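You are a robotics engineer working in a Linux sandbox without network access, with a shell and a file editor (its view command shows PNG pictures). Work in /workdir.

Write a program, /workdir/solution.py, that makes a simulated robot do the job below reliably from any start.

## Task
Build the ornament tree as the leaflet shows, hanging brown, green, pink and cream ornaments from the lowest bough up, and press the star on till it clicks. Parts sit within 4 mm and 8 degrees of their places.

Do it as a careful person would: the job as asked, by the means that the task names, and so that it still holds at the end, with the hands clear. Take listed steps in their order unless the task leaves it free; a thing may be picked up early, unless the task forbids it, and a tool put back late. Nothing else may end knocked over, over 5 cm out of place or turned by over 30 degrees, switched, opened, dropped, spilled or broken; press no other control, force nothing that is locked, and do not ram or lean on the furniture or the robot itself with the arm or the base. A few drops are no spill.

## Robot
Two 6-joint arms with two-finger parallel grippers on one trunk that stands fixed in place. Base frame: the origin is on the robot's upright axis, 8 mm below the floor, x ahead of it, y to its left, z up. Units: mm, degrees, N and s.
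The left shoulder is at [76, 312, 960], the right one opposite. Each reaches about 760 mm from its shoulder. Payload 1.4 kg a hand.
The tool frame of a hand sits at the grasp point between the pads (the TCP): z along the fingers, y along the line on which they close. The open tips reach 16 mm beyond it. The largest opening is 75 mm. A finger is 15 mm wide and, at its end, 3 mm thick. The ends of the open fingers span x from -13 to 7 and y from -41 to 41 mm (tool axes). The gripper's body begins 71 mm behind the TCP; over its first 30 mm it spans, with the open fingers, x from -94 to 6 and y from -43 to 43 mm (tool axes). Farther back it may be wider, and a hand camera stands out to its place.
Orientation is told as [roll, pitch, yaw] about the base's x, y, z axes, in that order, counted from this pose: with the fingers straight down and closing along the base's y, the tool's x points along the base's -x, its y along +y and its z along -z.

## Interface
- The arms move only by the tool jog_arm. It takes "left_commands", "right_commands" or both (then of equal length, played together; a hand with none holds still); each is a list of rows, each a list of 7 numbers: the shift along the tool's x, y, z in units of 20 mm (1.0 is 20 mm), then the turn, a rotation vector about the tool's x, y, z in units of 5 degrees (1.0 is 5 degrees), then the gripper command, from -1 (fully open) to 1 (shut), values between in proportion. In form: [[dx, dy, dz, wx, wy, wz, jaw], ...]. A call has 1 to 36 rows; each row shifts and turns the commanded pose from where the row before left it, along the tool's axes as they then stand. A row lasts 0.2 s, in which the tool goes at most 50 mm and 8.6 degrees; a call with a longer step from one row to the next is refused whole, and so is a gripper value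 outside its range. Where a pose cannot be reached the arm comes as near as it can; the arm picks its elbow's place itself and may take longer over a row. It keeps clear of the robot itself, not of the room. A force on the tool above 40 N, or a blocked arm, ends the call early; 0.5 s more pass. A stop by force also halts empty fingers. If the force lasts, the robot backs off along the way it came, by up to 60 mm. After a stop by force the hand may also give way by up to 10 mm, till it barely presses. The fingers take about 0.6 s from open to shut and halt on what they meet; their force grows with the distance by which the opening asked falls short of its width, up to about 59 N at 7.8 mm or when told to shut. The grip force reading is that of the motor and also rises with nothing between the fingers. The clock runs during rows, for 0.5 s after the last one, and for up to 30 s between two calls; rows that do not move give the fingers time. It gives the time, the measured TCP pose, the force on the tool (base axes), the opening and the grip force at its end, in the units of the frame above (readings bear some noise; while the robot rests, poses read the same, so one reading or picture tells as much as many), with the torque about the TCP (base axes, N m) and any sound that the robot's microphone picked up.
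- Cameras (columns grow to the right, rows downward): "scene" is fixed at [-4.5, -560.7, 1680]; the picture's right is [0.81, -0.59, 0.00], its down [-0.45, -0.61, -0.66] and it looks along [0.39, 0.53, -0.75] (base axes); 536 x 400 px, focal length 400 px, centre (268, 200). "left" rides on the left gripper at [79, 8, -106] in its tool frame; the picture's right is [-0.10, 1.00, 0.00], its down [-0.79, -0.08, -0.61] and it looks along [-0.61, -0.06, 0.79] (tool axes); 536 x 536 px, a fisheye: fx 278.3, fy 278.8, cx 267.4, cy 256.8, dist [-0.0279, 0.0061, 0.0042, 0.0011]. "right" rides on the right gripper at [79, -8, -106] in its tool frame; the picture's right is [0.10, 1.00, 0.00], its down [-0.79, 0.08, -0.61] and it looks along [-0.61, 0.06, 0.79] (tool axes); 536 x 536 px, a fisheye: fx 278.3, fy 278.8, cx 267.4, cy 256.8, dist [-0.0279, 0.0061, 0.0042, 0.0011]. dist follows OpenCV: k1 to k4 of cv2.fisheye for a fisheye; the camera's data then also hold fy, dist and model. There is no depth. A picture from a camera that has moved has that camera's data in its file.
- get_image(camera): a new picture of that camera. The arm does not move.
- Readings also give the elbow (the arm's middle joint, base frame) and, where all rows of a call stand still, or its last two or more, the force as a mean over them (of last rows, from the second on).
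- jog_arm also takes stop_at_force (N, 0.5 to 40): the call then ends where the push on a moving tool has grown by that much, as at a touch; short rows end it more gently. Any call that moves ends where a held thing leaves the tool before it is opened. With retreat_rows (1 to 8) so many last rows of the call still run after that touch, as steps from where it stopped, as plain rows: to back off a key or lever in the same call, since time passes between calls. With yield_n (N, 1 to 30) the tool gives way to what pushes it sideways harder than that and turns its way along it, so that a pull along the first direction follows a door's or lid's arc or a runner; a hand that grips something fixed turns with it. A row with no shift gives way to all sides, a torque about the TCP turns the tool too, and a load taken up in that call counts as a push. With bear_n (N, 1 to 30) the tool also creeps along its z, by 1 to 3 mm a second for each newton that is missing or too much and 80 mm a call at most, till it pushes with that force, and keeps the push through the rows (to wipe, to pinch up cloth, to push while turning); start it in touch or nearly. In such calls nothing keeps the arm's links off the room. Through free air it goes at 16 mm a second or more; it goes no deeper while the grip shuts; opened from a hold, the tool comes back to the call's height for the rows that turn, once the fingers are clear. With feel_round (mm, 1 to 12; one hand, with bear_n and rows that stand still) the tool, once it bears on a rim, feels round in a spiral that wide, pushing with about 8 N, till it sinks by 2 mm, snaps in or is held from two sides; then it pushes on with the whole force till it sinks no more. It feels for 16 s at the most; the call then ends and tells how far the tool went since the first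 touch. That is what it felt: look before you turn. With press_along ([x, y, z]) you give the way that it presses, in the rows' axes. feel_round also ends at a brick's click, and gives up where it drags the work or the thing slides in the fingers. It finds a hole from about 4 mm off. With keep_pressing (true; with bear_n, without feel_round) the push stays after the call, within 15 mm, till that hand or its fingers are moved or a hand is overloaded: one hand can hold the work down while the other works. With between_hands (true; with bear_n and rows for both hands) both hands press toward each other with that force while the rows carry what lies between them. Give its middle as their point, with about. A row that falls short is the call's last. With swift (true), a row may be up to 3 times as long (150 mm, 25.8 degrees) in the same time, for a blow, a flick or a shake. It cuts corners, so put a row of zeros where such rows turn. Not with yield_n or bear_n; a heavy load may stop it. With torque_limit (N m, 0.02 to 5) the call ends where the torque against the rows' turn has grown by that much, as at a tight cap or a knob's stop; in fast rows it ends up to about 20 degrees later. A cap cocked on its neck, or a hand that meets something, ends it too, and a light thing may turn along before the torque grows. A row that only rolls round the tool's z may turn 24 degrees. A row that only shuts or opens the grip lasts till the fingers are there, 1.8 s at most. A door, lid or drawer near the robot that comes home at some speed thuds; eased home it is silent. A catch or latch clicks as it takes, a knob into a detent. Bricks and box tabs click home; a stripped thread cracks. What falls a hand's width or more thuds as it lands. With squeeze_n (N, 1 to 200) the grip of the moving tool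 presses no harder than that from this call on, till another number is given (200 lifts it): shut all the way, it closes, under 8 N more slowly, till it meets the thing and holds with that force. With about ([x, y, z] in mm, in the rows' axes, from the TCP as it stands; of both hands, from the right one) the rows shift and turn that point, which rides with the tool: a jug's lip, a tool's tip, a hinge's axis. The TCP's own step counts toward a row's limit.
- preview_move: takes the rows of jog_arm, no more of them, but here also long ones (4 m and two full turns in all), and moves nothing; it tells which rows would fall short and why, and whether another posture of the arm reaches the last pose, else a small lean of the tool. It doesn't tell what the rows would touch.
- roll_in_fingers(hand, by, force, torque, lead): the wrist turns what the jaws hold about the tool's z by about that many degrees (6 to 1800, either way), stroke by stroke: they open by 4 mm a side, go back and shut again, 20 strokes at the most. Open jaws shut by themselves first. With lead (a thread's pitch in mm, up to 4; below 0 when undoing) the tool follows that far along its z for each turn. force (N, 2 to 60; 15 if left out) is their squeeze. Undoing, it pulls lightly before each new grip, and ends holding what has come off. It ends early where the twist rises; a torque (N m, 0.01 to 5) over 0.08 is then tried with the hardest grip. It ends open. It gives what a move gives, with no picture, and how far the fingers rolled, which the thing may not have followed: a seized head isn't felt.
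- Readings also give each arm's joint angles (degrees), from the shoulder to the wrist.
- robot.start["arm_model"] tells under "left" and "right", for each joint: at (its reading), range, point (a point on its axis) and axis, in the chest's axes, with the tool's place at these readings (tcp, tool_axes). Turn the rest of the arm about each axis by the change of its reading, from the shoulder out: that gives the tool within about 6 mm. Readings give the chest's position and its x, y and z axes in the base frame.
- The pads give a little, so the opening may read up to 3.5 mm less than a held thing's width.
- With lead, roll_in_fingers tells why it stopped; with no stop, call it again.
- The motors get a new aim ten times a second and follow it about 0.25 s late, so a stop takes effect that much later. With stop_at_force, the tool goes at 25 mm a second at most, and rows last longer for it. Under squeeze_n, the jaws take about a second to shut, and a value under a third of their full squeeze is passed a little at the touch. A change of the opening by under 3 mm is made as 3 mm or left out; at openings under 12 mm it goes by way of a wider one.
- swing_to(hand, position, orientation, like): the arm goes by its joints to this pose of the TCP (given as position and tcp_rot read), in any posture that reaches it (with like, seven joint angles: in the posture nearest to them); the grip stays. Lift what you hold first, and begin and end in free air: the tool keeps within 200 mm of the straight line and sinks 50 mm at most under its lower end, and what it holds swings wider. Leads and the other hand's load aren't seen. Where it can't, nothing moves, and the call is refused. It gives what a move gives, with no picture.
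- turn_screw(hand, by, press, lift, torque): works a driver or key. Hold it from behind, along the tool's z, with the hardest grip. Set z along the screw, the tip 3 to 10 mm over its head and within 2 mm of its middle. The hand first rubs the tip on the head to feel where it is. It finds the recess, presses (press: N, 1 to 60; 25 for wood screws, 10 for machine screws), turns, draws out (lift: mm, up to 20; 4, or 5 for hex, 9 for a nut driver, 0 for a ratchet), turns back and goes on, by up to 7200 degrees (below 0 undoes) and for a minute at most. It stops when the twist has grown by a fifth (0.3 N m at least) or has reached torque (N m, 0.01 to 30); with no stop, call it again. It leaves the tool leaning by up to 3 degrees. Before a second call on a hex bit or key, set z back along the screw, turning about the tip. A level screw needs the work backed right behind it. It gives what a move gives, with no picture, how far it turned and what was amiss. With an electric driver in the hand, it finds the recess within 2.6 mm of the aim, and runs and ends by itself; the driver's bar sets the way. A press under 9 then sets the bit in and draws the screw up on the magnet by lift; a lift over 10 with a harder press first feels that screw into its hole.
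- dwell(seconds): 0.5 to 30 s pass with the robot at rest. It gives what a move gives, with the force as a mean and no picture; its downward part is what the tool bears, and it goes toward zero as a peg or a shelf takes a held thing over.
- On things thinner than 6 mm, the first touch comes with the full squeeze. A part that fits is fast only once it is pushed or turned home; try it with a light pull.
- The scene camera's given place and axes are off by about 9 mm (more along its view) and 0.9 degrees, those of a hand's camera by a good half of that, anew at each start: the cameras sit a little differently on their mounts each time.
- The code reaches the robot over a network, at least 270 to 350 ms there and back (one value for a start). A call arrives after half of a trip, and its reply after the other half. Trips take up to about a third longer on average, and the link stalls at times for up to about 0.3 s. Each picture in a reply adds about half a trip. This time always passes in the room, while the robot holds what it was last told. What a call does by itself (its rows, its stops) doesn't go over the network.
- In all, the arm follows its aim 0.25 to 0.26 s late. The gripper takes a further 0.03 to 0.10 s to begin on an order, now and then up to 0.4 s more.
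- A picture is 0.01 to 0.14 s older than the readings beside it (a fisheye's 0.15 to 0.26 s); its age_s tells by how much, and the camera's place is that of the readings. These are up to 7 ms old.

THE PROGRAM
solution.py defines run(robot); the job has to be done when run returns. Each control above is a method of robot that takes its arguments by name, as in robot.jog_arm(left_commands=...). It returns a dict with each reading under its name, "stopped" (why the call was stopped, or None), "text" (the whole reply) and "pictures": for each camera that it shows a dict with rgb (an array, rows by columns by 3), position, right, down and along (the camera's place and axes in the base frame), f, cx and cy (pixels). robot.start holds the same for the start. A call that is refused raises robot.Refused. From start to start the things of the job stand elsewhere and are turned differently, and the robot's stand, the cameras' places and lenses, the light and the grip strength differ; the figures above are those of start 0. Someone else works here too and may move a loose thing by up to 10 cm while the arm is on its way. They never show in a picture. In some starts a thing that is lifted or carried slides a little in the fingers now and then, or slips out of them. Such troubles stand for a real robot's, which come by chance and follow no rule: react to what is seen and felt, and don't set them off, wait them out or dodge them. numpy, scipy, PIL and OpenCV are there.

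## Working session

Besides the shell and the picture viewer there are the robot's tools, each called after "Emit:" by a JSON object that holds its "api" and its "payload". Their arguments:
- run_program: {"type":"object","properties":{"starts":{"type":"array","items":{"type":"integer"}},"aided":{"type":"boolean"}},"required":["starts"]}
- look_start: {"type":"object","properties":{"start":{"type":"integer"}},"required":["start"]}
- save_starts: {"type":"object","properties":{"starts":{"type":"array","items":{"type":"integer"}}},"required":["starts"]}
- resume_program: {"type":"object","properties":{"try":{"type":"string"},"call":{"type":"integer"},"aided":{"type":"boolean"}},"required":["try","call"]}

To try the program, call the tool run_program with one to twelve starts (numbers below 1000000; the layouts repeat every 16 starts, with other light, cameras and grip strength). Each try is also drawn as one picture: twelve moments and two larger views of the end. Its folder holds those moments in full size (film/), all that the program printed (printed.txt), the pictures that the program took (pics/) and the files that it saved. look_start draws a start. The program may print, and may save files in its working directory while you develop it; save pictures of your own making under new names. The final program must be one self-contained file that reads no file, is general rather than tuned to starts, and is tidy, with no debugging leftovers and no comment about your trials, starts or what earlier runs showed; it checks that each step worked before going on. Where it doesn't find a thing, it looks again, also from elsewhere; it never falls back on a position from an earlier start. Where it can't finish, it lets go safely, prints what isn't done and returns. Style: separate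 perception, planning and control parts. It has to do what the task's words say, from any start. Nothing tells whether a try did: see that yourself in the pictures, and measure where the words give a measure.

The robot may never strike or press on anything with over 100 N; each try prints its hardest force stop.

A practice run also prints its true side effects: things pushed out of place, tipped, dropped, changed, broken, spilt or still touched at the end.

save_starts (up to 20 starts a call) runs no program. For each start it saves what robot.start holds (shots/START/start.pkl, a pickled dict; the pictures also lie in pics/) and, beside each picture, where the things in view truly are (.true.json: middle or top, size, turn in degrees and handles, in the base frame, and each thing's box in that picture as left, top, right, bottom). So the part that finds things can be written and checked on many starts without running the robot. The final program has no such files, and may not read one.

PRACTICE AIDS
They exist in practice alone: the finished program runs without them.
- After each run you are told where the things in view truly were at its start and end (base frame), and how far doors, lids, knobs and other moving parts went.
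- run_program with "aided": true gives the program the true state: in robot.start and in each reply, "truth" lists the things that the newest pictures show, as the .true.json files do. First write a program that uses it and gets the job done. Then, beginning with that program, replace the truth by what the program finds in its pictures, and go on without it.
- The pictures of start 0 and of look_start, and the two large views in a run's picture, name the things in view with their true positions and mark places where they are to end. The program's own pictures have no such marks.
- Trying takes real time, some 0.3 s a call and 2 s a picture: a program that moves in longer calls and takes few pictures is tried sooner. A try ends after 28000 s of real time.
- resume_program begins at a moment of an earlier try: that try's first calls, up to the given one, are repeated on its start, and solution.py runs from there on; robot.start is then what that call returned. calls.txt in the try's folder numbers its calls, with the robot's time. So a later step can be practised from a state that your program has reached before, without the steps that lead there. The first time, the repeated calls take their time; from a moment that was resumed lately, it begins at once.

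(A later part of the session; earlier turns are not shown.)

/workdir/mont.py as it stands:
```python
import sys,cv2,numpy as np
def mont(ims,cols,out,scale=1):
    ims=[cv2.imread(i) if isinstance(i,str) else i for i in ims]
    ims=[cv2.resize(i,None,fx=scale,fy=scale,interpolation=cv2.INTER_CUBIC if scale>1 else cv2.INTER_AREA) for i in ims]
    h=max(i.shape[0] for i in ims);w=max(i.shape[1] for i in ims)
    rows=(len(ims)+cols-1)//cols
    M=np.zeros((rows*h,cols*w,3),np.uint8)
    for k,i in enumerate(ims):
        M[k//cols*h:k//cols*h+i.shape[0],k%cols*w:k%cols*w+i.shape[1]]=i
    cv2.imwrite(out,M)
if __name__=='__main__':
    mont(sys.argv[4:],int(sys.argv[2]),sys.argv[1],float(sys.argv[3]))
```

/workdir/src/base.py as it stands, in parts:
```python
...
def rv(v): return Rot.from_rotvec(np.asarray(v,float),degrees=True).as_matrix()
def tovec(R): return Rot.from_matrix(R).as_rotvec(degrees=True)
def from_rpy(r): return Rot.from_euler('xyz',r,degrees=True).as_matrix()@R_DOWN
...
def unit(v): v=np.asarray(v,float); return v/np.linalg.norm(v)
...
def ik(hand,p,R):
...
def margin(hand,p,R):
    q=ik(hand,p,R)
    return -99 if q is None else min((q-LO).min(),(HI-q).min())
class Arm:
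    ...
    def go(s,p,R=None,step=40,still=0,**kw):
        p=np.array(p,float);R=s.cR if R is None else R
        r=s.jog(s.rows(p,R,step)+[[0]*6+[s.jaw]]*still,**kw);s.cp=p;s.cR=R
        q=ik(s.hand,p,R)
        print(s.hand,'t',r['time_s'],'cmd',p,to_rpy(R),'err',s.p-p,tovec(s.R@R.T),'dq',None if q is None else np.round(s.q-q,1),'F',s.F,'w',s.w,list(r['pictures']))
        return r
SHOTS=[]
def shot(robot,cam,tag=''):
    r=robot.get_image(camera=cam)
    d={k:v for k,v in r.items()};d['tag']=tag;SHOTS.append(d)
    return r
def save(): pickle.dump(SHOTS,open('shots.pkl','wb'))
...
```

View /workdir/v/a.png

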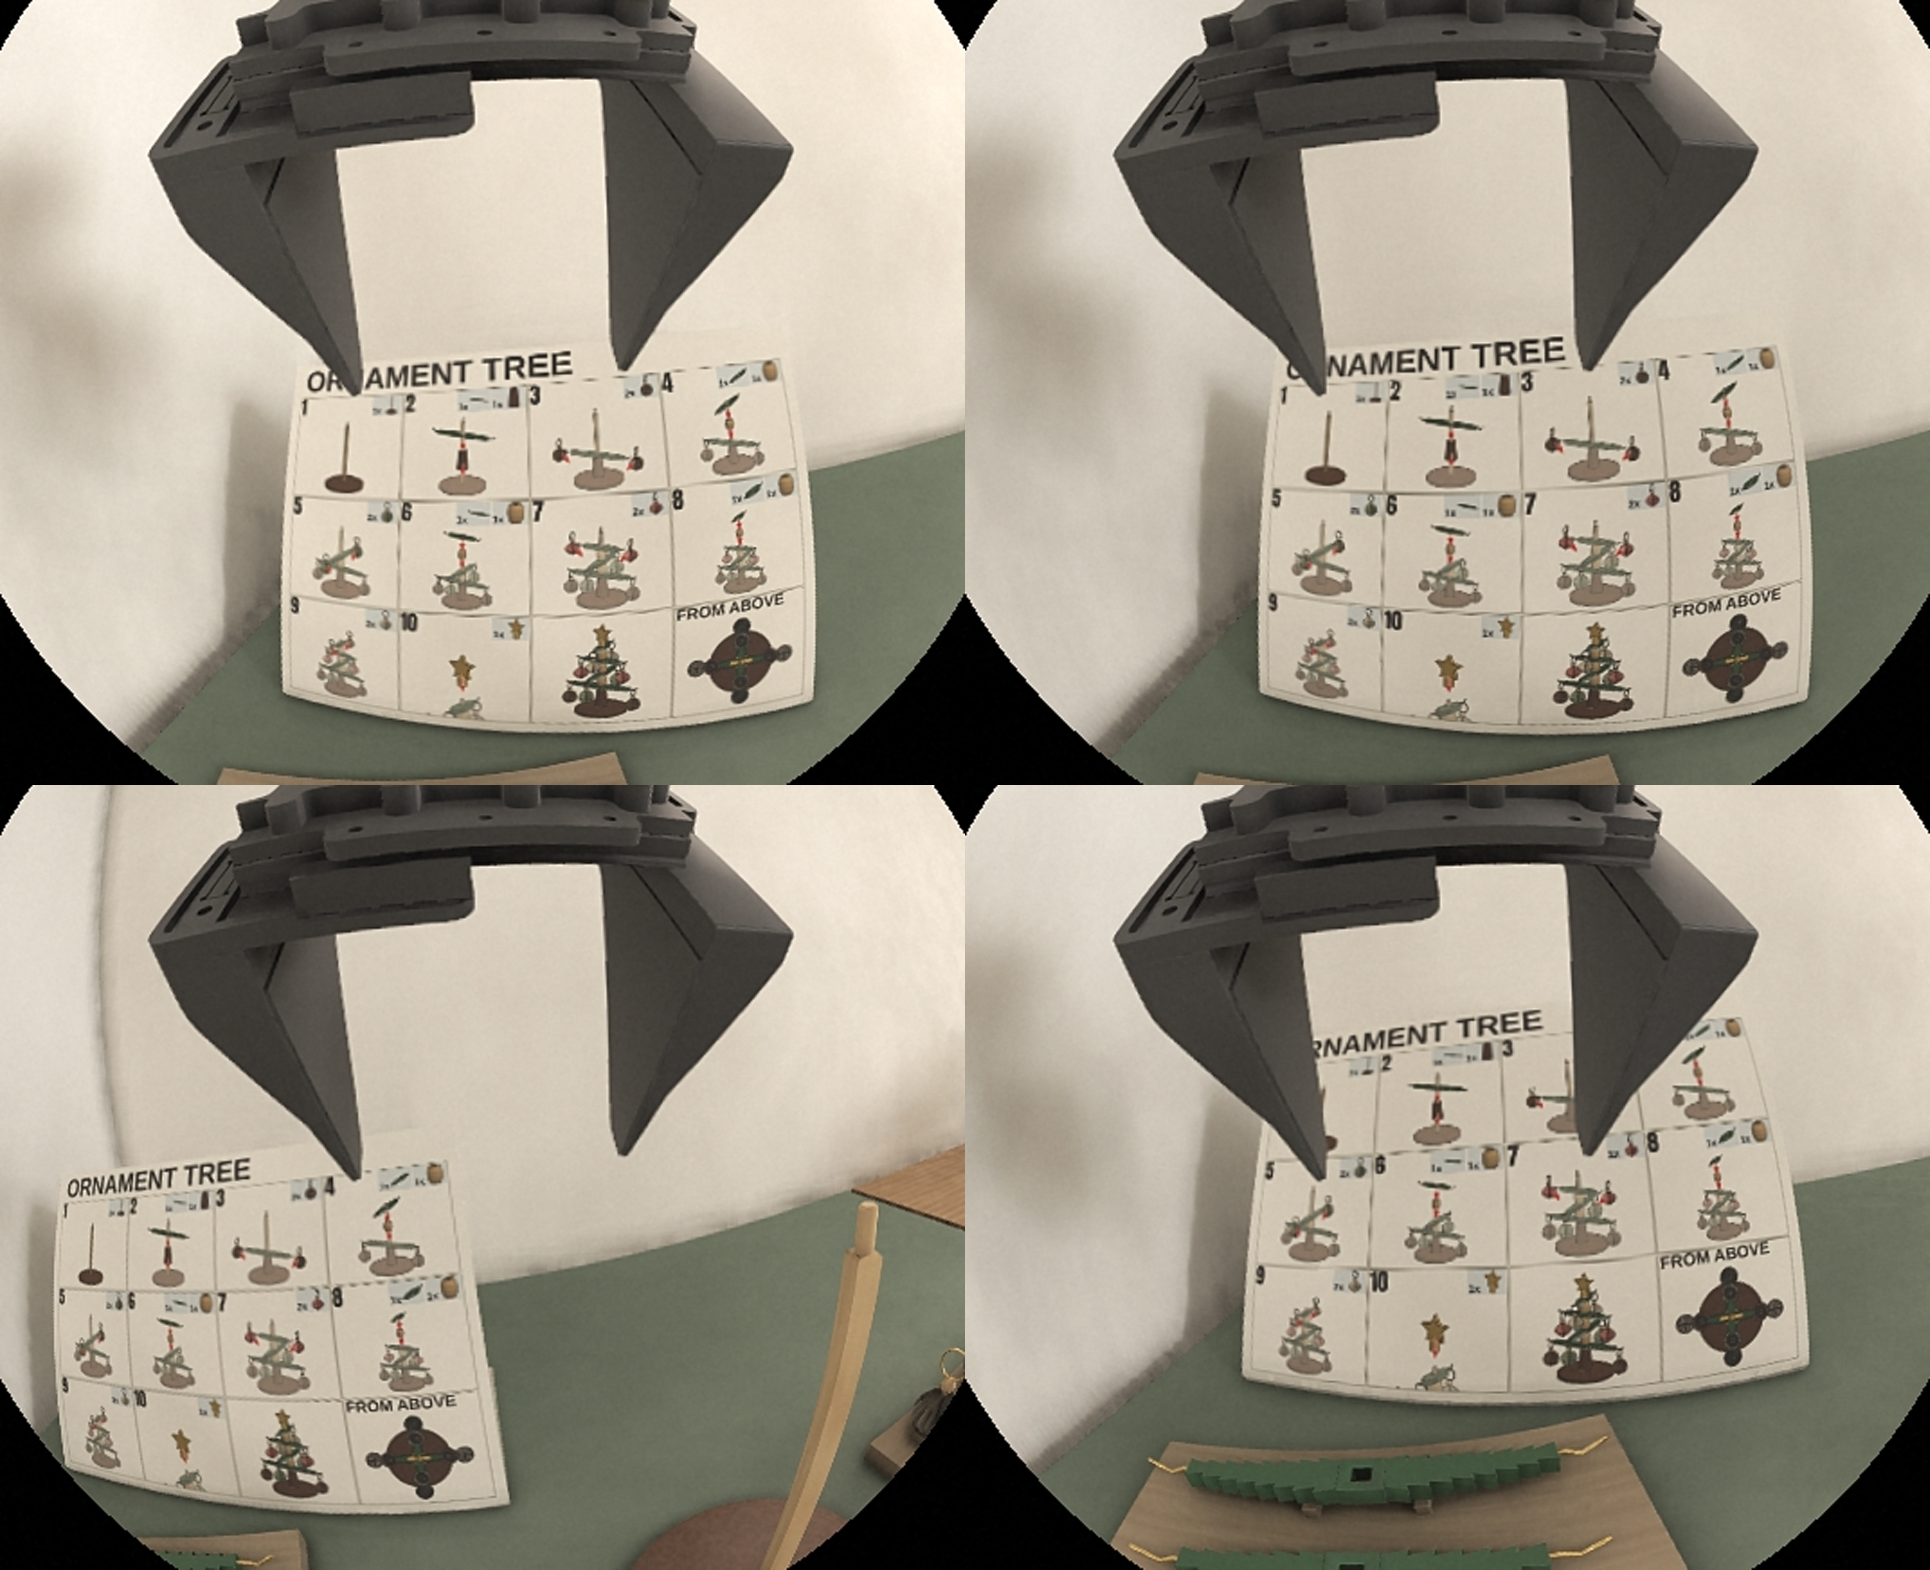

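View /workdir/v/b.png

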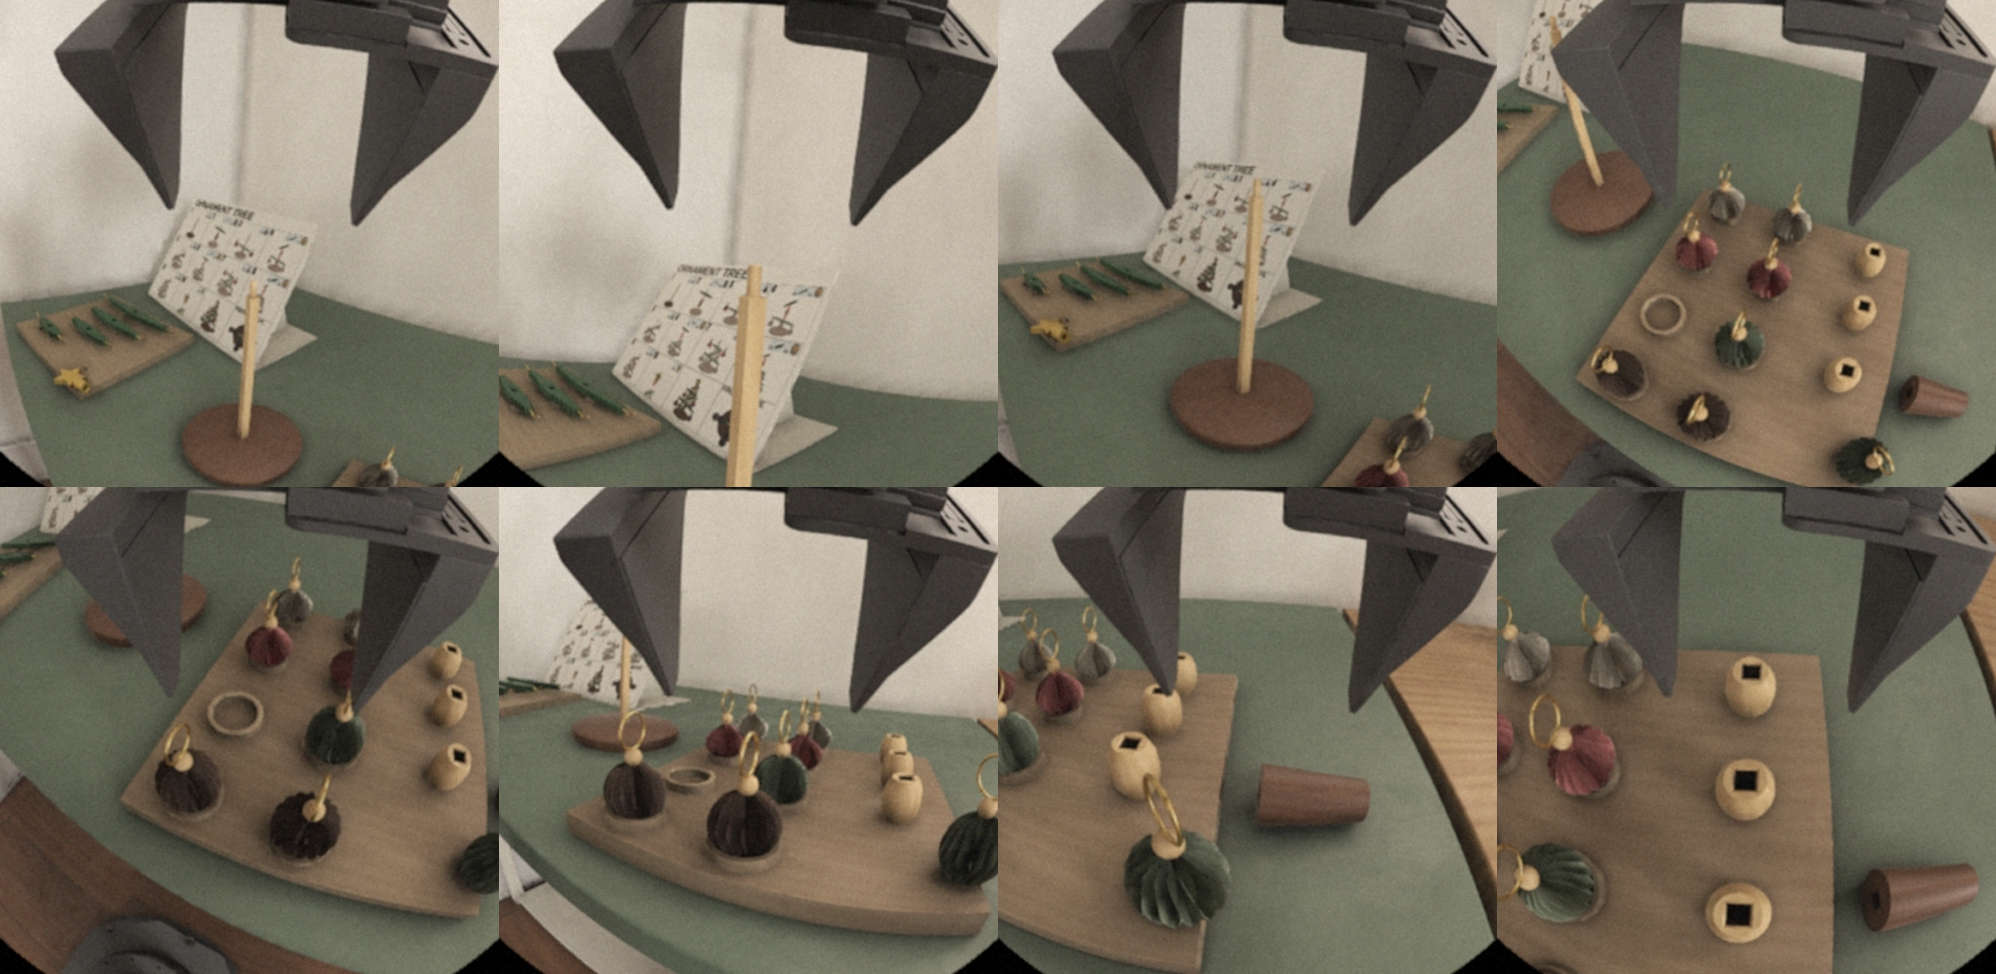

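```bash
cd /workdir
python3 - <<'E'
s=open('src/base.py').read()
s=s.replace("s.cp=p;s.cR=R\n","s.cp=p;s.cR=R\n        if 'out of reach' in r['text'] or r['stopped']: print([l for l in r['text'].split('\\n') if 'reach' in l]);s.cp=s.p.copy();s.cR=s.R.copy()\n")
open('src/base.py','w').write(s)
E
cat > src/e2.py <<'E'
def path_ok(a,p,R,keep):
    w=tovec(a.cR.T@R)
    for t in np.linspace(0.05,1,15):
        pp=a.cp+(p-a.cp)*t;RR=a.cR@rv(w*t)
        if margin(a.hand,pp,RR)<2.5: return False
        pts=pp+np.array([[0,40,16],[0,-40,16],[90,0,-120],[-94,45,-71],[-94,-45,-71],[-44,0,-166],[0,45,-71],[0,-45,-71]])@RR.T
        if pts[:,2].min()<865 or (t>0.5 and pts[:,0].min()<190) or not keep(pts): return False
    return True
def run(robot):
    L=Arm(robot,'left');Rr=Arm(robot,'right')
    rng=np.random.default_rng(1)
    for a,s in ((L,1),(Rr,-1)):
        keep=(lambda P:(np.hypot(P[:,0]-562,P[:,1]-130).min()>110) and (P[:,1].min()>200 and P[:,0].max()<670 if s>0 else P[:,1].max()<60))
        n=0
        while n<45:
            p=np.array([rng.uniform(280,680),rng.uniform(230,680) if s>0 else rng.uniform(-480,40),rng.uniform(880,1080)])
            R=from_rpy([rng.uniform(-15,15),rng.uniform(-70,20),rng.uniform(-100,100)])
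            tg=np.array([[680,460,800]] if s>0 else [[480,-130,780]])
            d=unit(tg[0]-p-R@[79,0,-106])
            if d@R@unit([-.35,0,.93])<0.9 or not path_ok(a,p,R,keep): continue
            a.go(p,R,still=2);shot(robot,a.hand,'cal');n+=1
            if n%15==0:
                for k in range(3):
                    a.go(p+[0,0,0],R@rv([0,0,-3+3*k*(k<2)*2+3*(k==2)]),still=2);shot(robot,a.hand,'cal')
        a.go([350,300*s,1000],from_rpy([0,-40,0]))
    save()
E
cat src/base.py src/e2.py > solution.py
```

```text
(no output)
```

Emit:
{"api": "run_program", "payload": {"starts": [12,28]}}

```text
start 12: the program ran to its end; ended at 317 s after 218 calls; force stops 0; side effects: none; picture: runs/003_start12/film.png
truly, at the start (base frame, mm): ornament tree stand middle [562.0, 130.0, 862.0], turned -110.0 degrees; turned trunk middle [449.0, -336.0, 750.0], turned 1.0 degrees; longest fir bough middle [637.0, 520.0, 767.0], turned -80.0 degrees; little brown paper ball middle [368.0, -56.0, 790.0], turned -89.0 degrees; little brown paper ball middle [369.0, -136.0, 790.0], turned -89.0 degrees; trunk bead middle [446.0, -230.0, 769.0], turned -89.0 degrees; long fir bough middle [574.0, 509.0, 767.0], turned -80.0 degrees; little green paper ball middle [374.0, -271.0, 790.0], turned 130.0 degrees; little green paper ball middle [443.0, -135.0, 790.0], turned -89.0 degrees; trunk bead middle [511.0, -229.0, 769.0], turned -89.0 degrees; short fir bough middle [512.0, 498.0, 767.0], turned -80.0 degrees; little pink paper drop middle [516.0, -54.0, 790.0], turned -89.0 degrees; little pink paper drop middle [517.0, -134.0, 790.0], turned -89.0 degrees; trunk bead middle [576.0, -229.0, 769.0], turned -89.0 degrees; shortest fir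 bough middle [441.0, 542.0, 767.0], turned -80.0 degrees; little cream paper drop middle [590.0, -53.0, 790.0], turned -89.0 degrees
truly, at the end (base frame, mm): ornament tree stand middle [562.0, 130.0, 862.0], turned -110.0 degrees; turned trunk middle [449.0, -336.0, 750.0], turned 1.0 degrees; longest fir bough middle [637.0, 520.0, 767.0], turned -80.0 degrees; little brown paper ball middle [368.0, -56.0, 790.0], turned -89.0 degrees; little brown paper ball middle [369.0, -136.0, 790.0], turned -89.0 degrees; trunk bead middle [446.0, -230.0, 769.0], turned -89.0 degrees; long fir bough middle [574.0, 509.0, 767.0], turned -80.0 degrees; little green paper ball middle [374.0, -271.0, 790.0], turned 130.0 degrees; little green paper ball middle [443.0, -135.0, 790.0], turned -89.0 degrees; trunk bead middle [511.0, -229.0, 769.0], turned -89.0 degrees; short fir bough middle [512.0, 498.0, 767.0], turned -80.0 degrees; little pink paper drop middle [516.0, -54.0, 790.0], turned -89.0 degrees; little pink paper drop middle [517.0, -134.0, 790.0], turned -89.0 degrees; trunk bead middle [576.0, -229.0, 769.0], turned -89.0 degrees; shortest fir bough middle [441.0, 542.0, 767.0], turned -80.0 degrees; little cream paper drop middle [590.0, -53.0, 790.0], turned -89.0 degrees
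r [-0.8 -0.1 -0.8] [ 0.1 -0.2 -0.3] dq [ 0.2 -0.2  0.5 -0.5  0.3  0.3] F [1.8 0.5 0.4] w 75.0 []
right t 273.6 cmd [ 514.7 -202.3  887.8] [ -8.4  -5.3 -12.2] err [ 0.2 -0.2  1.3] [ 0.2 -0.5  0. ] dq [ 0.  -1.2  1.9 -1.3  0.1 -0. ] F [-5.  -1.3 -0.4] w 75.0 []
right t 276.7 cmd [ 420.9 -123.  1070.2] [ -6.2 -18.2  40.8] err [-0.5  0.3 -0.2] [ 0.2 -0.4 -0.1] dq [ 0.1 -0.7  1.2 -0.8  0.1  0.2] F [2.2 1.3 1.2] w 75.0 []
right t 279.6 cmd [ 462.1 -325.8  991.5] [  4.  -43.2  55. ] err [-0.5 -1.3  0. ] [-0.3 -0.2 -0.3] dq [-0.1 -0.4  0.5 -0.5  0.2  0.1] F [-2.  -0.9 -0.7] w 75.0 []
right t 282.6 cmd [ 369.9 -339.7 1002.6] [ 11.  -37.7   4.3] err [-0.5  0.6 -0.3] [-0.1 -0.2  0.1] dq [ 0.1 -0.2  0.4 -0.3  0.1 -0. ] F [ 2.4 -1.   1.7] w 75.0 []
right t 285.2 cmd [ 399.8 -236.5  968.2] [ 3.4 -8.   6.3] err [-0.9 -0.   0.2] [ 0.2 -0.5 -0.1] dq [-0.  -0.8  1.  -0.7 -0.1  0.1] F [-5.  -0.8 -2.4] w 75.0 []
right t 289.1 cmd [ 472.8 -420.5 1013.6] [-8.1 -3.5 90.9] err [-0.5 -0.   0.8] [ 0.  -0.3 -0. ] dq [-0.1 -0.5  0.7 -0.5 -0.2 -0.1] F [ 2.6 -0.2  1.2] w 75.0 []
right t 292.4 cmd [ 366.7 -176.6  918.4] [  4.8 -26.4  63.8] err [-0.5 -0.7  0.3] [-0.1 -0.2 -0. ] dq [ 0.  -0.3  0.2 -0.   0.1 -0.1] F [ 1.5  0.2 -0.3] w 75.0 []
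right t 298.0 cmd [ 483.6 -143.1  911.1] [ -8.8  18.  -92.9] err [-0.1  0.1  0.1] [-0.2 -0.3  0.2] dq [ 0.1 -0.1  0.1 -0.1  0.3  0. ] F [-3.2 -0.1 -0.5] w 75.0 []
right t 301.9 cmd [ 328.5 -165.8  927.3] [  0.6 -22.3 -19.8] err [-0.9  0.3 -0.8] [ 0.1  0.2 -0.2] dq [ 0.   0.1  0.1  0.  -0.1  0.3] F [1.2 0.7 1.1] w 75.0 []
right t 305.6 cmd [ 371.3 -309.2  921.6] [ -5.8 -35.4  55.5] err [ 0.3 -1.1  0.3] [-0.2 -0.5 -0. ] dq [-0.1 -0.3  0.4 -0.5  0.1 -0.1] F [-0.8  0.3 -0.3] w 75.0 []
right t 308.7 cmd [396.4 -47.6 990.7] [ -8.5 -25.8   4. ] err [-1.3  0.9  0.9] [ 0.2 -0.5  0.3] dq [ 0.3 -0.7  0.9 -0.9  0.2 -0.1] F [-1.5 -2.7 -1.3] w 75.0 []
right t 310.6 cmd [396.4 -47.6 990.7] [ -9.9 -25.4   7.3] err [-0.7  0.8  1.3] [ 0.1 -0.1 -0.3] dq [ 0.1 -0.1 -0.2  0.2  0.1  0.5] F [-1.2 -2.  -0.7] w 75.0 []
right t 312.5 cmd [396.4 -47.6 990.7] [ -7.  -26.2   0.7] err [-1.   0.5 -0.7] [-0.4 -0.1  0. ] dq [0.3 0.1 0.1 0.1 0.5 0.2] F [2.5 1.5 1.7] w 75.0 []
right t 314.3 cmd [396.4 -47.6 990.7] [ -8.5 -25.8   4. ] err [-0.7  0.5  0.4] [ 0.  -0.4  0. ] dq [ 0.2 -0.3  0.3 -0.3  0.3  0.1] F [-1.4 -2.2 -1.2] w 75.0 []
right t 317.0 cmd [ 350. -300. 1000.] [  0. -40.   0.] err [ 0.3 -0.4 -0.3] [-0.2  0.1 -0.2] dq [ 0.   0.1 -0.1 -0.1  0.2  0. ] F [1.8 0.2 1.2] w 75.0 []

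start 28: the simulator could not run this start; take another
```

```bash
cd /workdir; ls runs
```

```text
002_start12
003_start12
003_start28
```

```bash
cd /workdir; ls -la --time-style=full-iso runs/003_start28 runs/003_start12; ls runs/003_start28/pics | wc -l; tail -5 runs/003_start28/printed.txt | cut -c1-250; tail -3 runs/003_start28/calls.txt | cut -c1-200; ps aux | head -20; grep -c reach runs/003_start12/printed.txt; grep reach runs/003_start12/printed.txt | cut -c1-250
```

```text
runs/003_start12:
total 92332
drwxr-xr-x 4 agent agent     4096 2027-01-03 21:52:30.131688494 +0000 .
drwxr-xr-x 5 agent agent     4096 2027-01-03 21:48:51.219679260 +0000 ..
-rw-r--r-- 1 agent agent     4392 1970-01-01 00:00:00.000000000 +0000 calls.txt
drwxr-xr-x 2 agent agent     4096 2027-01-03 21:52:30.111688493 +0000 film
-rw-r--r-- 1 agent agent  1334460 1970-01-01 00:00:00.000000000 +0000 film.png
drwxr-xr-x 2 agent agent    12288 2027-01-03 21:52:20.080986703 +0000 pics
-rw-r--r-- 1 agent agent    17534 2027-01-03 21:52:21.276336038 +0000 printed.txt
-rw-r--r-- 1 agent agent 93140939 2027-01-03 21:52:21.379688125 +0000 shots.pkl
-rw-r--r-- 1 agent agent     4569 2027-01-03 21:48:51.224796077 +0000 solution.py

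runs/003_start28:
total 24
drwxr-xr-x 4 agent agent 4096 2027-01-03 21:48:50.187679217 +0000 .
drwxr-xr-x 5 agent agent 4096 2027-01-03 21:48:51.219679260 +0000 ..
drwxr-xr-x 2 agent agent 4096 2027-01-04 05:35:30.160860209 +0000 .link
drwxr-xr-x 2 agent agent 4096 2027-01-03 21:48:50.194417790 +0000 pics
-rw-r--r-- 1 agent agent    0 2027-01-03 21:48:50.159873416 +0000 printed.txt
-rw-r--r-- 1 agent agent 4569 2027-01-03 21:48:49.904122963 +0000 solution.py
6
USER       PID %CPU %MEM    VSZ   RSS TTY      STAT START   TIME COMMAND
root         1  0.1  0.3  64676 12684 ?        S<Ll Jan03   0:47 /process_api --firecracker-init --addr 0.0.0.0:2024 --max-ws-buffer-size 32768 --block-local-connections --log-vsock-port 5002 --control-vsock-port 5001 --listen-vsock-port 2024 --tcp-readiness-only --auth-required
root         2  0.0  0.0      0     0 ?        S    Jan03   0:00 [kthreadd]
root         3  0.0  0.0      0     0 ?        S    Jan03   0:00 [pool_workqueue_release]
root         4  0.0  0.0      0     0 ?        I<   Jan03   0:00 [kworker/R-rcu_gp]
root         5  0.0  0.0      0     0 ?        I<   Jan03   0:00 [kworker/R-sync_wq]
root         6  0.0  0.0      0     0 ?        I<   Jan03   0:00 [kworker/R-kvfree_rcu_reclaim]
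root         7  0.0  0.0      0     0 ?        I<   Jan03   0:00 [kworker/R-slub_flushwq]
root         8  0.0  0.0      0     0 ?        I<   Jan03   0:00 [kworker/R-netns]
root         9  0.0  0.0      0     0 ?        I    Jan03   0:01 [kworker/0:0-virtio_vsock]
root        10  0.0  0.0      0     0 ?        I<   Jan03   0:00 [kworker/0:0H-kblockd]
root        13  0.0  0.0      0     0 ?        I<   Jan03   0:00 [kworker/R-mm_percpu_wq]
root        14  0.0  0.0      0     0 ?        S    Jan03   0:00 [ksoftirqd/0]
root        15  0.0  0.0      0     0 ?        I    Jan03   0:00 [rcu_preempt]
root        16  0.0  0.0      0     0 ?        S    Jan03   0:00 [rcu_exp_par_gp_kthread_worker/0]
root        17  0.0  0.0      0     0 ?        S    Jan03   0:00 [rcu_exp_gp_kthread_worker]
root        18  0.0  0.0      0     0 ?        S    Jan03   0:00 [migration/0]
root        19  0.0  0.0      0     0 ?        I<   Jan03   0:00 [kworker/R-vmap_drain]
root        20  0.0  0.0      0     0 ?        I<   Jan03   0:00 [kworker/R-vmap_drain_helpers]
root        21  0.0  0.0      0     0 ?        S    Jan03   0:00 [cpuhp/0]
0tail: cannot open 'runs/003_start28/calls.txt' for reading: No such file or directory
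```

Emit:
{"api": "save_starts", "payload": {"starts": [28]}}

```text
shots/28: start.pkl, pics/000_scene.true.json, pics/000_right.true.json, pics/000_left.true.json
```

```bash
cd /workdir; python3 - <<'E'
import pickle,json
d=pickle.load(open('shots/28/start.pkl','rb'));print(d['left_position'],d['right_position'],d['pictures']['scene']['position'])
for t in json.load(open('shots/28/pics/000_scene.true.json'))['things']: print(t['name'],t['centre'],t['yaw'],t['tilt'],end=' | ')
E
cat > src/dog.py <<'E'
import faulthandler as _fh, sys as _sys
_fh.dump_traceback_later(WATCHDOG_S, exit=True, file=open('watchdog.txt','w'))
E
cat > mk.sh <<'E'
#!/bin/bash
# usage: mk.sh SECONDS file... ; builds a practice solution.py with a hard real-time watchdog
T=$1; shift
( sed "s/WATCHDOG_S/$T/" src/dog.py; cat "$@" ) > solution.py && python3 -m py_compile solution.py && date
E
chmod +x mk.sh
df -h /workdir | tail -1
```

```text
[265.7, 61.7, 966.5] [307.2, -131.6, 998.1] [ 234.1  256.8 1917.2]
ornament tree stand [562.0, 130.0, 865.0] -110.0 0 | turned trunk [449.0, -336.0, 753.0] 1.0 95 | longest fir bough [637.0, 520.0, 769.0] -80.0 0 | little brown paper ball [368.0, -56.0, 792.0] -89.0 0 | little brown paper ball [369.0, -136.0, 792.0] -89.0 0 | trunk bead [446.0, -230.0, 772.0] -89.0 0 | long fir bough [574.0, 509.0, 769.0] -80.0 0 | little green paper ball [374.0, -271.0, 792.0] 130.0 0 | little green paper ball [443.0, -135.0, 792.0] -89.0 0 | trunk bead [511.0, -229.0, 772.0] -89.0 0 | short fir bough [512.0, 498.0, 769.0] -80.0 0 | little pink paper drop [516.0, -54.0, 793.0] -89.0 0 | little pink paper drop [517.0, -134.0, 793.0] -89.0 0 | trunk bead [576.0, -229.0, 772.0] -89.0 0 | shortest fir bough [441.0, 542.0, 769.0] -80.0 0 | little cream paper drop [590.0, -53.0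, 793.0] -89.0 0 | /dev/vda        252G  1.6G   80G   2% /
```

```bash
cd /workdir; cat > ba0.py <<'E'
import pickle,cv2,numpy as np,sys,time
sys.path.insert(0,'src')
from base import *
import scipy.sparse as sp
K=np.array([[278.3,0,267.4],[0,278.8,256.8],[0,0,1]]);D=np.array([-0.0279,0.0061,0.0042,0.0011])
def rays(uv):
    x=(np.asarray(uv,float)-K[:2,2])/[278.3,278.8];rd=np.linalg.norm(x,axis=-1,keepdims=True)+1e-12;th=rd.copy()
    for _ in range(8): t2=th*th;th=rd/(1+t2*(D[0]+t2*(D[1]+t2*(D[2]+t2*D[3]))))
    return np.concatenate([x/rd*np.sin(th),np.cos(th)],-1)
def proj(X):
    r=np.linalg.norm(X[...,:2],axis=-1,keepdims=True)+1e-12;th=np.arctan2(r,X[...,2:]);t2=th*th
    return X[...,:2]/r*th*(1+t2*(D[0]+t2*(D[1]+t2*(D[2]+t2*D[3]))))*[278.3,278.8]+K[:2,2]
def campose(c):
    R=np.c_[c['right'],c['down'],c['along']];u,_,v=np.linalg.svd(R);return np.array(c['position']),u@v
if __name__=='__main__':
    S=pickle.load(open('runs/003_start12/shots.pkl','rb'))
    V=[]
    masks={}
    for h in('left','right'):
        A=np.array([cv2.cvtColor(s['pictures'][h]['rgb'],cv2.COLOR_RGB2GRAY) for s in S if h in s['pictures']])
        m=(np.percentile(A,90,axis=0)>100).astype(np.uint8);masks[h]=cv2.erode(m,np.ones((13,13)))
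        sd=A.std(0); masks[h]=cv2.erode(((sd>14)|(np.arange(536)[:,None]<200)&(A.max(0)>30)).astype(np.uint8),np.ones((11,11)))
    cv2.imwrite('v/a.png',np.c_[masks['left'],masks['right']]*255)
    sift=cv2.SIFT_create(contrastThreshold=0.025)
    for s in S:
        h=list(s['pictures'])[0];c=s['pictures'][h]
        kp,de=sift.detectAndCompute(cv2.cvtColor(c['rgb'],cv2.COLOR_RGB2GRAY),masks[h])
        uv=np.array([k.pt for k in kp]);sz=np.array([k.size for k in kp]);ok=sz<14
        de=np.sqrt(de/de.sum(1,keepdims=True))
        p,R=campose(c)
        V.append(dict(h=h,uv=uv[ok]-0.25,de=de[ok],ray=rays(uv[ok]-0.25),p=p,R=R,q=np.array(s[h+'_joint angles'])[[0,1,3,4,5,6]],tp=np.array(s[h+'_position']),tR=from_rpy(s[h+'_tcp_rot'])))
    print([len(v['uv']) for v in V])
    M=[]
    for i,a in enumerate(V):
        for j in range(i):
            b=V[j];d=a['de']@b['de'].T
            k=d.argmax(1);s2=np.partition(d,-2,axis=1);ok=(np.sqrt(np.maximum(2-2*s2[:,-1],0))<0.75*np.sqrt(2-2*s2[:,-2]))&(d.argmax(0)[k]==np.arange(len(k)))
            ia=np.where(ok)[0];ib=k[ok]
            if len(ia)<18: continue
            x=a['ray'][ia];y=b['ray'][ib]
            E,m=cv2.findEssentialMat(x[:,:2]/x[:,2:],y[:,:2]/y[:,2:],np.eye(3),cv2.RANSAC,0.999,0.004)
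            m=m.ravel()>0
            if m.sum()>=16: M.append((i,j,ia[m],ib[m]))
    print(len(M));pickle.dump((V,M),open('ba0.pkl','wb'))
E
time timeout 500 python3 ba0.py
```

```text
Traceback (most recent call last):
  File "/workdir/ba0.py", line 31, in <module>
    V.append(dict(h=h,uv=uv[ok]-0.25,de=de[ok],ray=rays(uv[ok]-0.25),p=p,R=R,q=np.array(s[h+'_joint angles'])[[0,1,3,4,5,6]],tp=np.array(s[h+'_position']),tR=from_rpy(s[h+'_tcp_rot'])))
                                                                                        ~^^^^^^^^^^^^^^^^^^^
KeyError: 'left_joint angles'

real	0m1.313s
user	0m0.864s
sys	0m0.386s
```

```bash
cd /workdir; python3 - <<'E'
import pickle
S=pickle.load(open('runs/003_start12/shots.pkl','rb'))
print({k:v for k,v in S[3].items() if k!='pictures'},len(S))
E
head -5 runs/003_start12/calls.txt; cat runs/003_start12/pics/002_left.json; echo; head -3 runs/003_start12/printed.txt
```

```text
{'stopped': None, 'text': 'taken', 'taken': '', 'tag': 'cal'} 108
1 2.7 s jog_arm
2 3.0 s get_image
3 5.2 s jog_arm
4 5.5 s get_image
5 7.9 s jog_arm
{"position": [290.9, 636.9, 930.5], "right": [0.3958, 0.9161, 0.0635], "down": [-0.1082, -0.0221, 0.9939], "along": [0.9119, -0.4002, 0.0903], "f": 278.3, "cx": 267.4, "cy": 256.8, "fy": 278.8, "dist": [-0.0279, 0.0061, 0.0042, 0.0011], "model": "fisheye", "age_s": 0.175}
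left t 2.7 cmd [411.9 584.8 940.6] [ -1.4 -57.9 -19.4] err [-0.6 -0.4 -0. ] [-0.2  0.5  0.2] dq [ 0.   0.  -0.3  0.6  0.4  0.1] F [-1.  -2.2 -0.6] w 75.0 []
left t 5.2 cmd [ 366.1  517.7 1041. ] [ 13.9 -56.5  -3.6] err [ 0.   0.9 -0. ] [ 0.3 -0.2 -0.4] dq [-0.2 -0.   0.2 -0.3 -0.3 -0.4] F [0.3 1.3 0.6] w 75.0 []
left t 7.9 cmd [425.1 572.4 885.3] [ -1.6 -36.5  -4.6] err [ 0.1 -0.3  0.3] [-0.  -0.1 -0. ] dq [ 0.  -0.  -0.  -0.1 -0.   0.1] F [-0.8  0.1  0.3] w 75.0 []
```

```bash
cd /workdir; python3 - <<'E'
s=open('ba0.py').read()
s=s.replace("q=np.array(s[h+'_joint angles'])[[0,1,3,4,5,6]],tp=np.array(s[h+'_position']),tR=from_rpy(s[h+'_tcp_rot'])))","q=ik(h,tp,tR),tp=tp,tR=tR,mp=mp,mR=mR))")
s=s.replace("        p,R=campose(c)\n","        p,R=campose(c)\n        d0=pickle.load(open('shots/12/start.pkl','rb'));p0,R0=campose(d0['pictures'][h]);T0=from_rpy(d0[h+'_tcp_rot']);mR=T0.T@R0;mp=T0.T@(p0-d0[h+'_position']);tR=R@mR.T;tp=p-tR@mp\n")
open('ba0.py','w').write(s)
E
time timeout 500 python3 ba0.py
cat > ba1.py <<'E'
from ba0 import *
V,M=pickle.load(open('ba0.pkl','rb'))
par={}
def find(a):
    while par.setdefault(a,a)!=a: par[a]=par[par[a]];a=par[a]
    return a
for i,j,ia,ib in M:
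    for a,b in zip(ia,ib): par[find((i,a))]=find((j,b))
T={}
for k in list(par): T.setdefault(find(k),[]).append(k)
T=[t for t in T.values() if len({a for a,_ in t})>=4]
P=np.array([v['p'] for v in V]);R=np.array([v['R'] for v in V]);P0=P.copy();R0=R.copy()
def tri():
    X=[];ci=[];pi=[];uv=[]
    for t in T:
        c=np.array([a for a,_ in t]);d=np.array([R[a]@V[a]['ray'][b] for a,b in t]);w=np.ones(len(c))
        for _ in range(6):
            A=(np.eye(3)-d[:,:,None]*d[:,None])*w[:,None,None];x=np.linalg.solve(A.sum(0)+1e-9*np.eye(3),np.einsum('nij,nj->i',A,P[c]))
            e=x-P[c];e/=np.linalg.norm(e,axis=1)[:,None];an=np.linalg.norm(e-d,axis=1);w=1/(1+(an/0.03)**2)
        if np.median(an)<0.06 and np.linalg.eigvalsh(A.sum(0))[0]/w.sum()>0.005:
            ok=an<0.15;ci+=list(c[ok]);pi+=[len(X)]*ok.sum();uv+=[V[a]['uv'][b] for (a,b),o in zip(t,ok) if o];X.append(x)
    return np.array(X),np.array(ci),np.array(pi),np.array(uv)
def skew(v):
    z=np.zeros(len(v));return np.stack([z,-v[:,2],v[:,1],v[:,2],z,-v[:,0],-v[:,1],v[:,0],z],1).reshape(-1,3,3)
for rnd in range(2):
  X,ci,pi,uv=tri();n=len(V);m=len(X);N=len(ci);print(m,N)
  for it,sc in enumerate([12,8,6,4,3,2,2,1,1,1,.7,.7,.7,.7,.7,.7]):
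    d=X[pi]-P[ci];Y=np.einsum('nji,nj->ni',R[ci],d);u=proj(Y);r=u-uv
    J=np.stack([(proj(Y+e*0.01)-u)/0.01 for e in np.eye(3)],2)@R[ci].transpose(0,2,1)
    w=1/np.sqrt(1+(r*r).sum(1)/sc**2)/0.4
    Jc=np.concatenate([-J,J@skew(d)*np.pi/180],2)*w[:,None,None];Jx=J*w[:,None,None]
    A=sp.bsr_matrix((Jc,ci,np.arange(N+1)),shape=(2*N,6*n)).tocsr();B=sp.bsr_matrix((Jx,pi,np.arange(N+1)),shape=(2*N,3*m)).tocsr();rr=(r*w[:,None]).ravel()
    C=np.zeros((m,3,3));np.add.at(C,pi,Jx.transpose(0,2,1)@Jx);Ci=sp.bsr_matrix((np.linalg.inv(C+1e-4*np.eye(3)),np.arange(m),np.arange(m+1))).tocsr()
    pw=np.tile([1/10.**2]*3+[1/4.**2]*3,n);pr=np.c_[P-P0,tovec(R@R0.transpose(0,2,1))].ravel()
    E=A.T@B;H=(A.T@A-E@Ci@E.T).toarray()+np.diag(pw);g=A.T@rr+pw*pr-E@(Ci@(B.T@rr))
    dc=-np.linalg.solve(H,g);X+=(-(Ci@(B.T@rr+E.T@dc))).reshape(-1,3);dc=dc.reshape(-1,6);P+=dc[:,:3];R=rv(dc[:,3:])@R
  e=np.linalg.norm(r,axis=1);print(np.median(e),(e<1).mean())
cnt=np.bincount(ci[e<1],minlength=n)
for i,v in enumerate(V):
    if i%4==0 or 14<=i%54<=17: print(i,v['h'][0],cnt[i],v['q'],P[i]-P0[i],tovec(R[i]@R0[i].T),v['tR'].T@tovec(R[i]@R0[i].T))
pickle.dump((P,R,H-np.diag(pw),cnt,X,ci,pi,uv,e),open('ba1.pkl','wb'))
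E
time timeout 500 python3 ba1.py
```

```text
[792, 533, 574, 466, 502, 699, 477, 876, 595, 675, 769, 719, 523, 547, 441, 453, 460, 483, 682, 647, 533, 451, 721, 932, 583, 679, 585, 500, 736, 490, 791, 581, 514, 522, 530, 527, 692, 533, 542, 792, 614, 697, 976, 541, 539, 575, 786, 630, 525, 584, 540, 483, 526, 528, 526, 471, 524, 478, 713, 586, 655, 502, 512, 609, 666, 590, 582, 797, 556, 560, 549, 510, 494, 679, 507, 574, 596, 534, 705, 737, 562, 657, 480, 642, 567, 517, 735, 749, 700, 753, 596, 523, 450, 555, 420, 570, 563, 522, 656, 550, 649, 526, 521, 667, 634, 605, 600, 627]
2154
1419 20522
0.34849947211833077 0.7598674593119579
1443 21140
0.35486001788284793 0.7478713339640491
0 l 221 [-53.5  25.6  92.6  39.   35.5 -61.5] [-2.1  4.4 -3.1] [ 3.1 -2.1 -0.3] [-1.7 -0.9  3.2]
4 l 156 [ -6.9  -8.7 114.4  47.1  91.4   1.1] [-2.  -3.2 -1.4] [ 2.4 -2.5 -1.2] [-1.2 -2.8  1.9]
8 l 249 [-9.7 19.  80.2 39.8 80.6 -1.1] [-1.7 -1.4 -0.7] [ 2.6 -2.4 -0.5] [-1.3 -2.5  2.2]
12 l 150 [-25.2   1.7 100.3  63.9  81.3 -24.7] [-2.2  1.8 -1.4] [ 2.5 -2.3 -1.6] [-2.  -2.2  2.3]
14 l 187 [ -2.9 -13.5 103.1  52.  113.7  30.8] [-5.8 -3.1  1.1] [ 2.2 -1.3 -0.4] [-0.2 -2.4  1. ]
15 l 184 [ -3.3 -13.5 103.   52.1 113.6  33.6] [-6.1 -3.9  0.7] [ 2.2 -1.2 -0.8] [ 0.1 -2.3  1.2]
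16 l 197 [ -2.5 -13.3 102.9  52.  113.9  28.3] [-5.7 -3.6  0.8] [ 2.2 -1.3 -0.5] [-0.2 -2.4  1. ]
17 l 191 [ -2.8 -13.5 103.1  51.9 113.9  30.5] [-6.4 -3.3 -0.2] [ 2.2 -1.4 -0.8] [ 0.1 -2.4  1.2]
20 l 227 [-20.3 -13.7 123.6  18.9  94.8  -0.8] [-4.6 -2.2  1. ] [ 2.8 -1.5 -0.1] [-1.3 -2.5  1.5]
24 l 245 [-32.9   6.9 122.2  -5.8  64.7 -11.2] [-4.7  0.2 -0.4] [ 3.  -2.   0.5] [-1.6 -2.3  2.2]
28 l 222 [-20.4  25.2  65.9  63.5  61.2 -31. ] [ 1.8  0.9 -0.1] [ 2.6 -2.8 -1. ] [-2.  -1.6  3. ]
32 l 198 [-30.6  -0.3 115.5  16.1  89.7 -13.7] [-4.9 -2.1  0.7] [ 2.9 -1.3 -0.4] [-1.5 -2.3  1.7]
36 l 240 [-43.6  -2.4 127.1  10.1  39.8 -42.8] [-2.4  2.2  0.7] [ 3.  -2.6  0.2] [-1.9 -1.5  3.1]
40 l 252 [-2.9  5.1 98.5 24.9 93.5 14.1] [-3.9 -2.6  0.3] [ 2.4 -2.1 -0.2] [-0.7 -2.6  1.8]
44 l 235 [-22.1  -3.1 128.4  -9.8  78.2  -3.9] [-4.6 -1.5  0.4] [ 2.7 -2.1  0.4] [-1.3 -2.5  2. ]
48 l 158 [-8.5 38.4 52.6 74.6 86.1  8.3] [-1.7 -2.8 -3.2] [ 2.4 -2.1 -1.8] [-1.2 -2.5  2.4]
52 l 202 [-24.   10.4  77.   60.4  94.2   3.3] [-4.4  0.6 -0. ] [ 2.7 -1.2 -0.9] [-1.1 -2.3  1.6]
56 r 84 [ 30.4  20.5  56.4  85.6 100.5  18.4] [ 7.4  4.2 -0.1] [-0.7  1.  -2.1] [1.2 1.2 1.7]
60 r 102 [ 30.4 -12.5 123.3  44.8  95.1 -12.3] [1.  0.4 1.1] [-0.3  1.2 -1.9] [0.2 1.4 1.7]
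64 r 136 [  3.1 -11.7 130.5  31.6  65.5 -47.6] [-2.4  0.7  0.5] [ 0.7  2.  -1.9] [-0.5  0.8  2.7]
68 r 105 [ 12.4   1.8  94.8  80.5  77.8 -45.1] [-3.4  0.1  4.1] [-0.6  1.1 -2.2] [-0.2  0.8  2.4]
69 r 94 [ 12.6   1.5  95.1  80.5  77.8 -48.2] [-2.8 -1.4  3.2] [-0.5  1.2 -2.3] [-0.4  0.8  2.5]
70 r 102 [ 11.9   2.1  94.6  80.4  77.8 -43. ] [-3.3  0.3  4.8] [-0.7  1.1 -2.1] [-0.1  0.9  2.3]
71 r 92 [ 12.4   1.9  94.8  80.4  77.8 -45.2] [-3.2 -0.8  4.2] [-0.6  1.2 -2.5] [-0.2  0.9  2.7]
72 r 66 [ 18.2 -14.9 121.7  45.   88.6  -2.5] [4.5 2.1 3.1] [-0.1  1.4 -2.2] [0.7 1.3 2.2]
76 r 92 [-11.1  22.9  67.8  75.5  60.5 -69.8] [-3.2  1.2  1.3] [ 0.8  1.9 -2.2] [-0.6  0.3  2.9]
80 r 77 [ 25.3  10.8 109.9  45.6  90.   14.4] [5.6 2.3 1.7] [-1.1  1.3 -2.4] [1.3 1.3 2.2]
84 r 42 [-15.3  10.2 110.4  54.3  72.4 -95.7] [-6.7 -3.5  0.5] [ 0.7  1.4 -2.3] [-0.7 -0.2  2.7]
88 r 156 [ 23.4   2.5 118.   26.2  74.8 -24. ] [-2.3 -0.2  1.5] [-0.2  2.  -1.8] [-0.1  1.4  2.3]
92 r 31 [ 24.9  12.   76.9  73.9  79.2 103.4] [21.7 -7.8 -2.9] [-1.   2.6 -2.1] [ 2.1 -1.   2.6]
96 r 105 [-15.4  19.4  83.   64.5  48.4 -66.9] [-3.   1.7  2.4] [ 1.1  2.3 -2.2] [-0.4  0.3  3.3]
100 r 134 [ 15.9   6.9 111.4  46.8  67.5 -46.1] [-4.9 -2.4  2.9] [-0.5  1.9 -2.1] [-0.4  1.   2.6]
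104 r 134 [ 42.5  26.1  70.3  67.5 112.6  36.9] [ 8.9  1.4 -2.9] [-0.9  0.8 -2. ] [1.6 1.  1.3]
real	0m37.672s
user	1m8.871s
sys	0m1.580s

real	0m4.250s
user	0m4.305s
sys	0m0.133s
```

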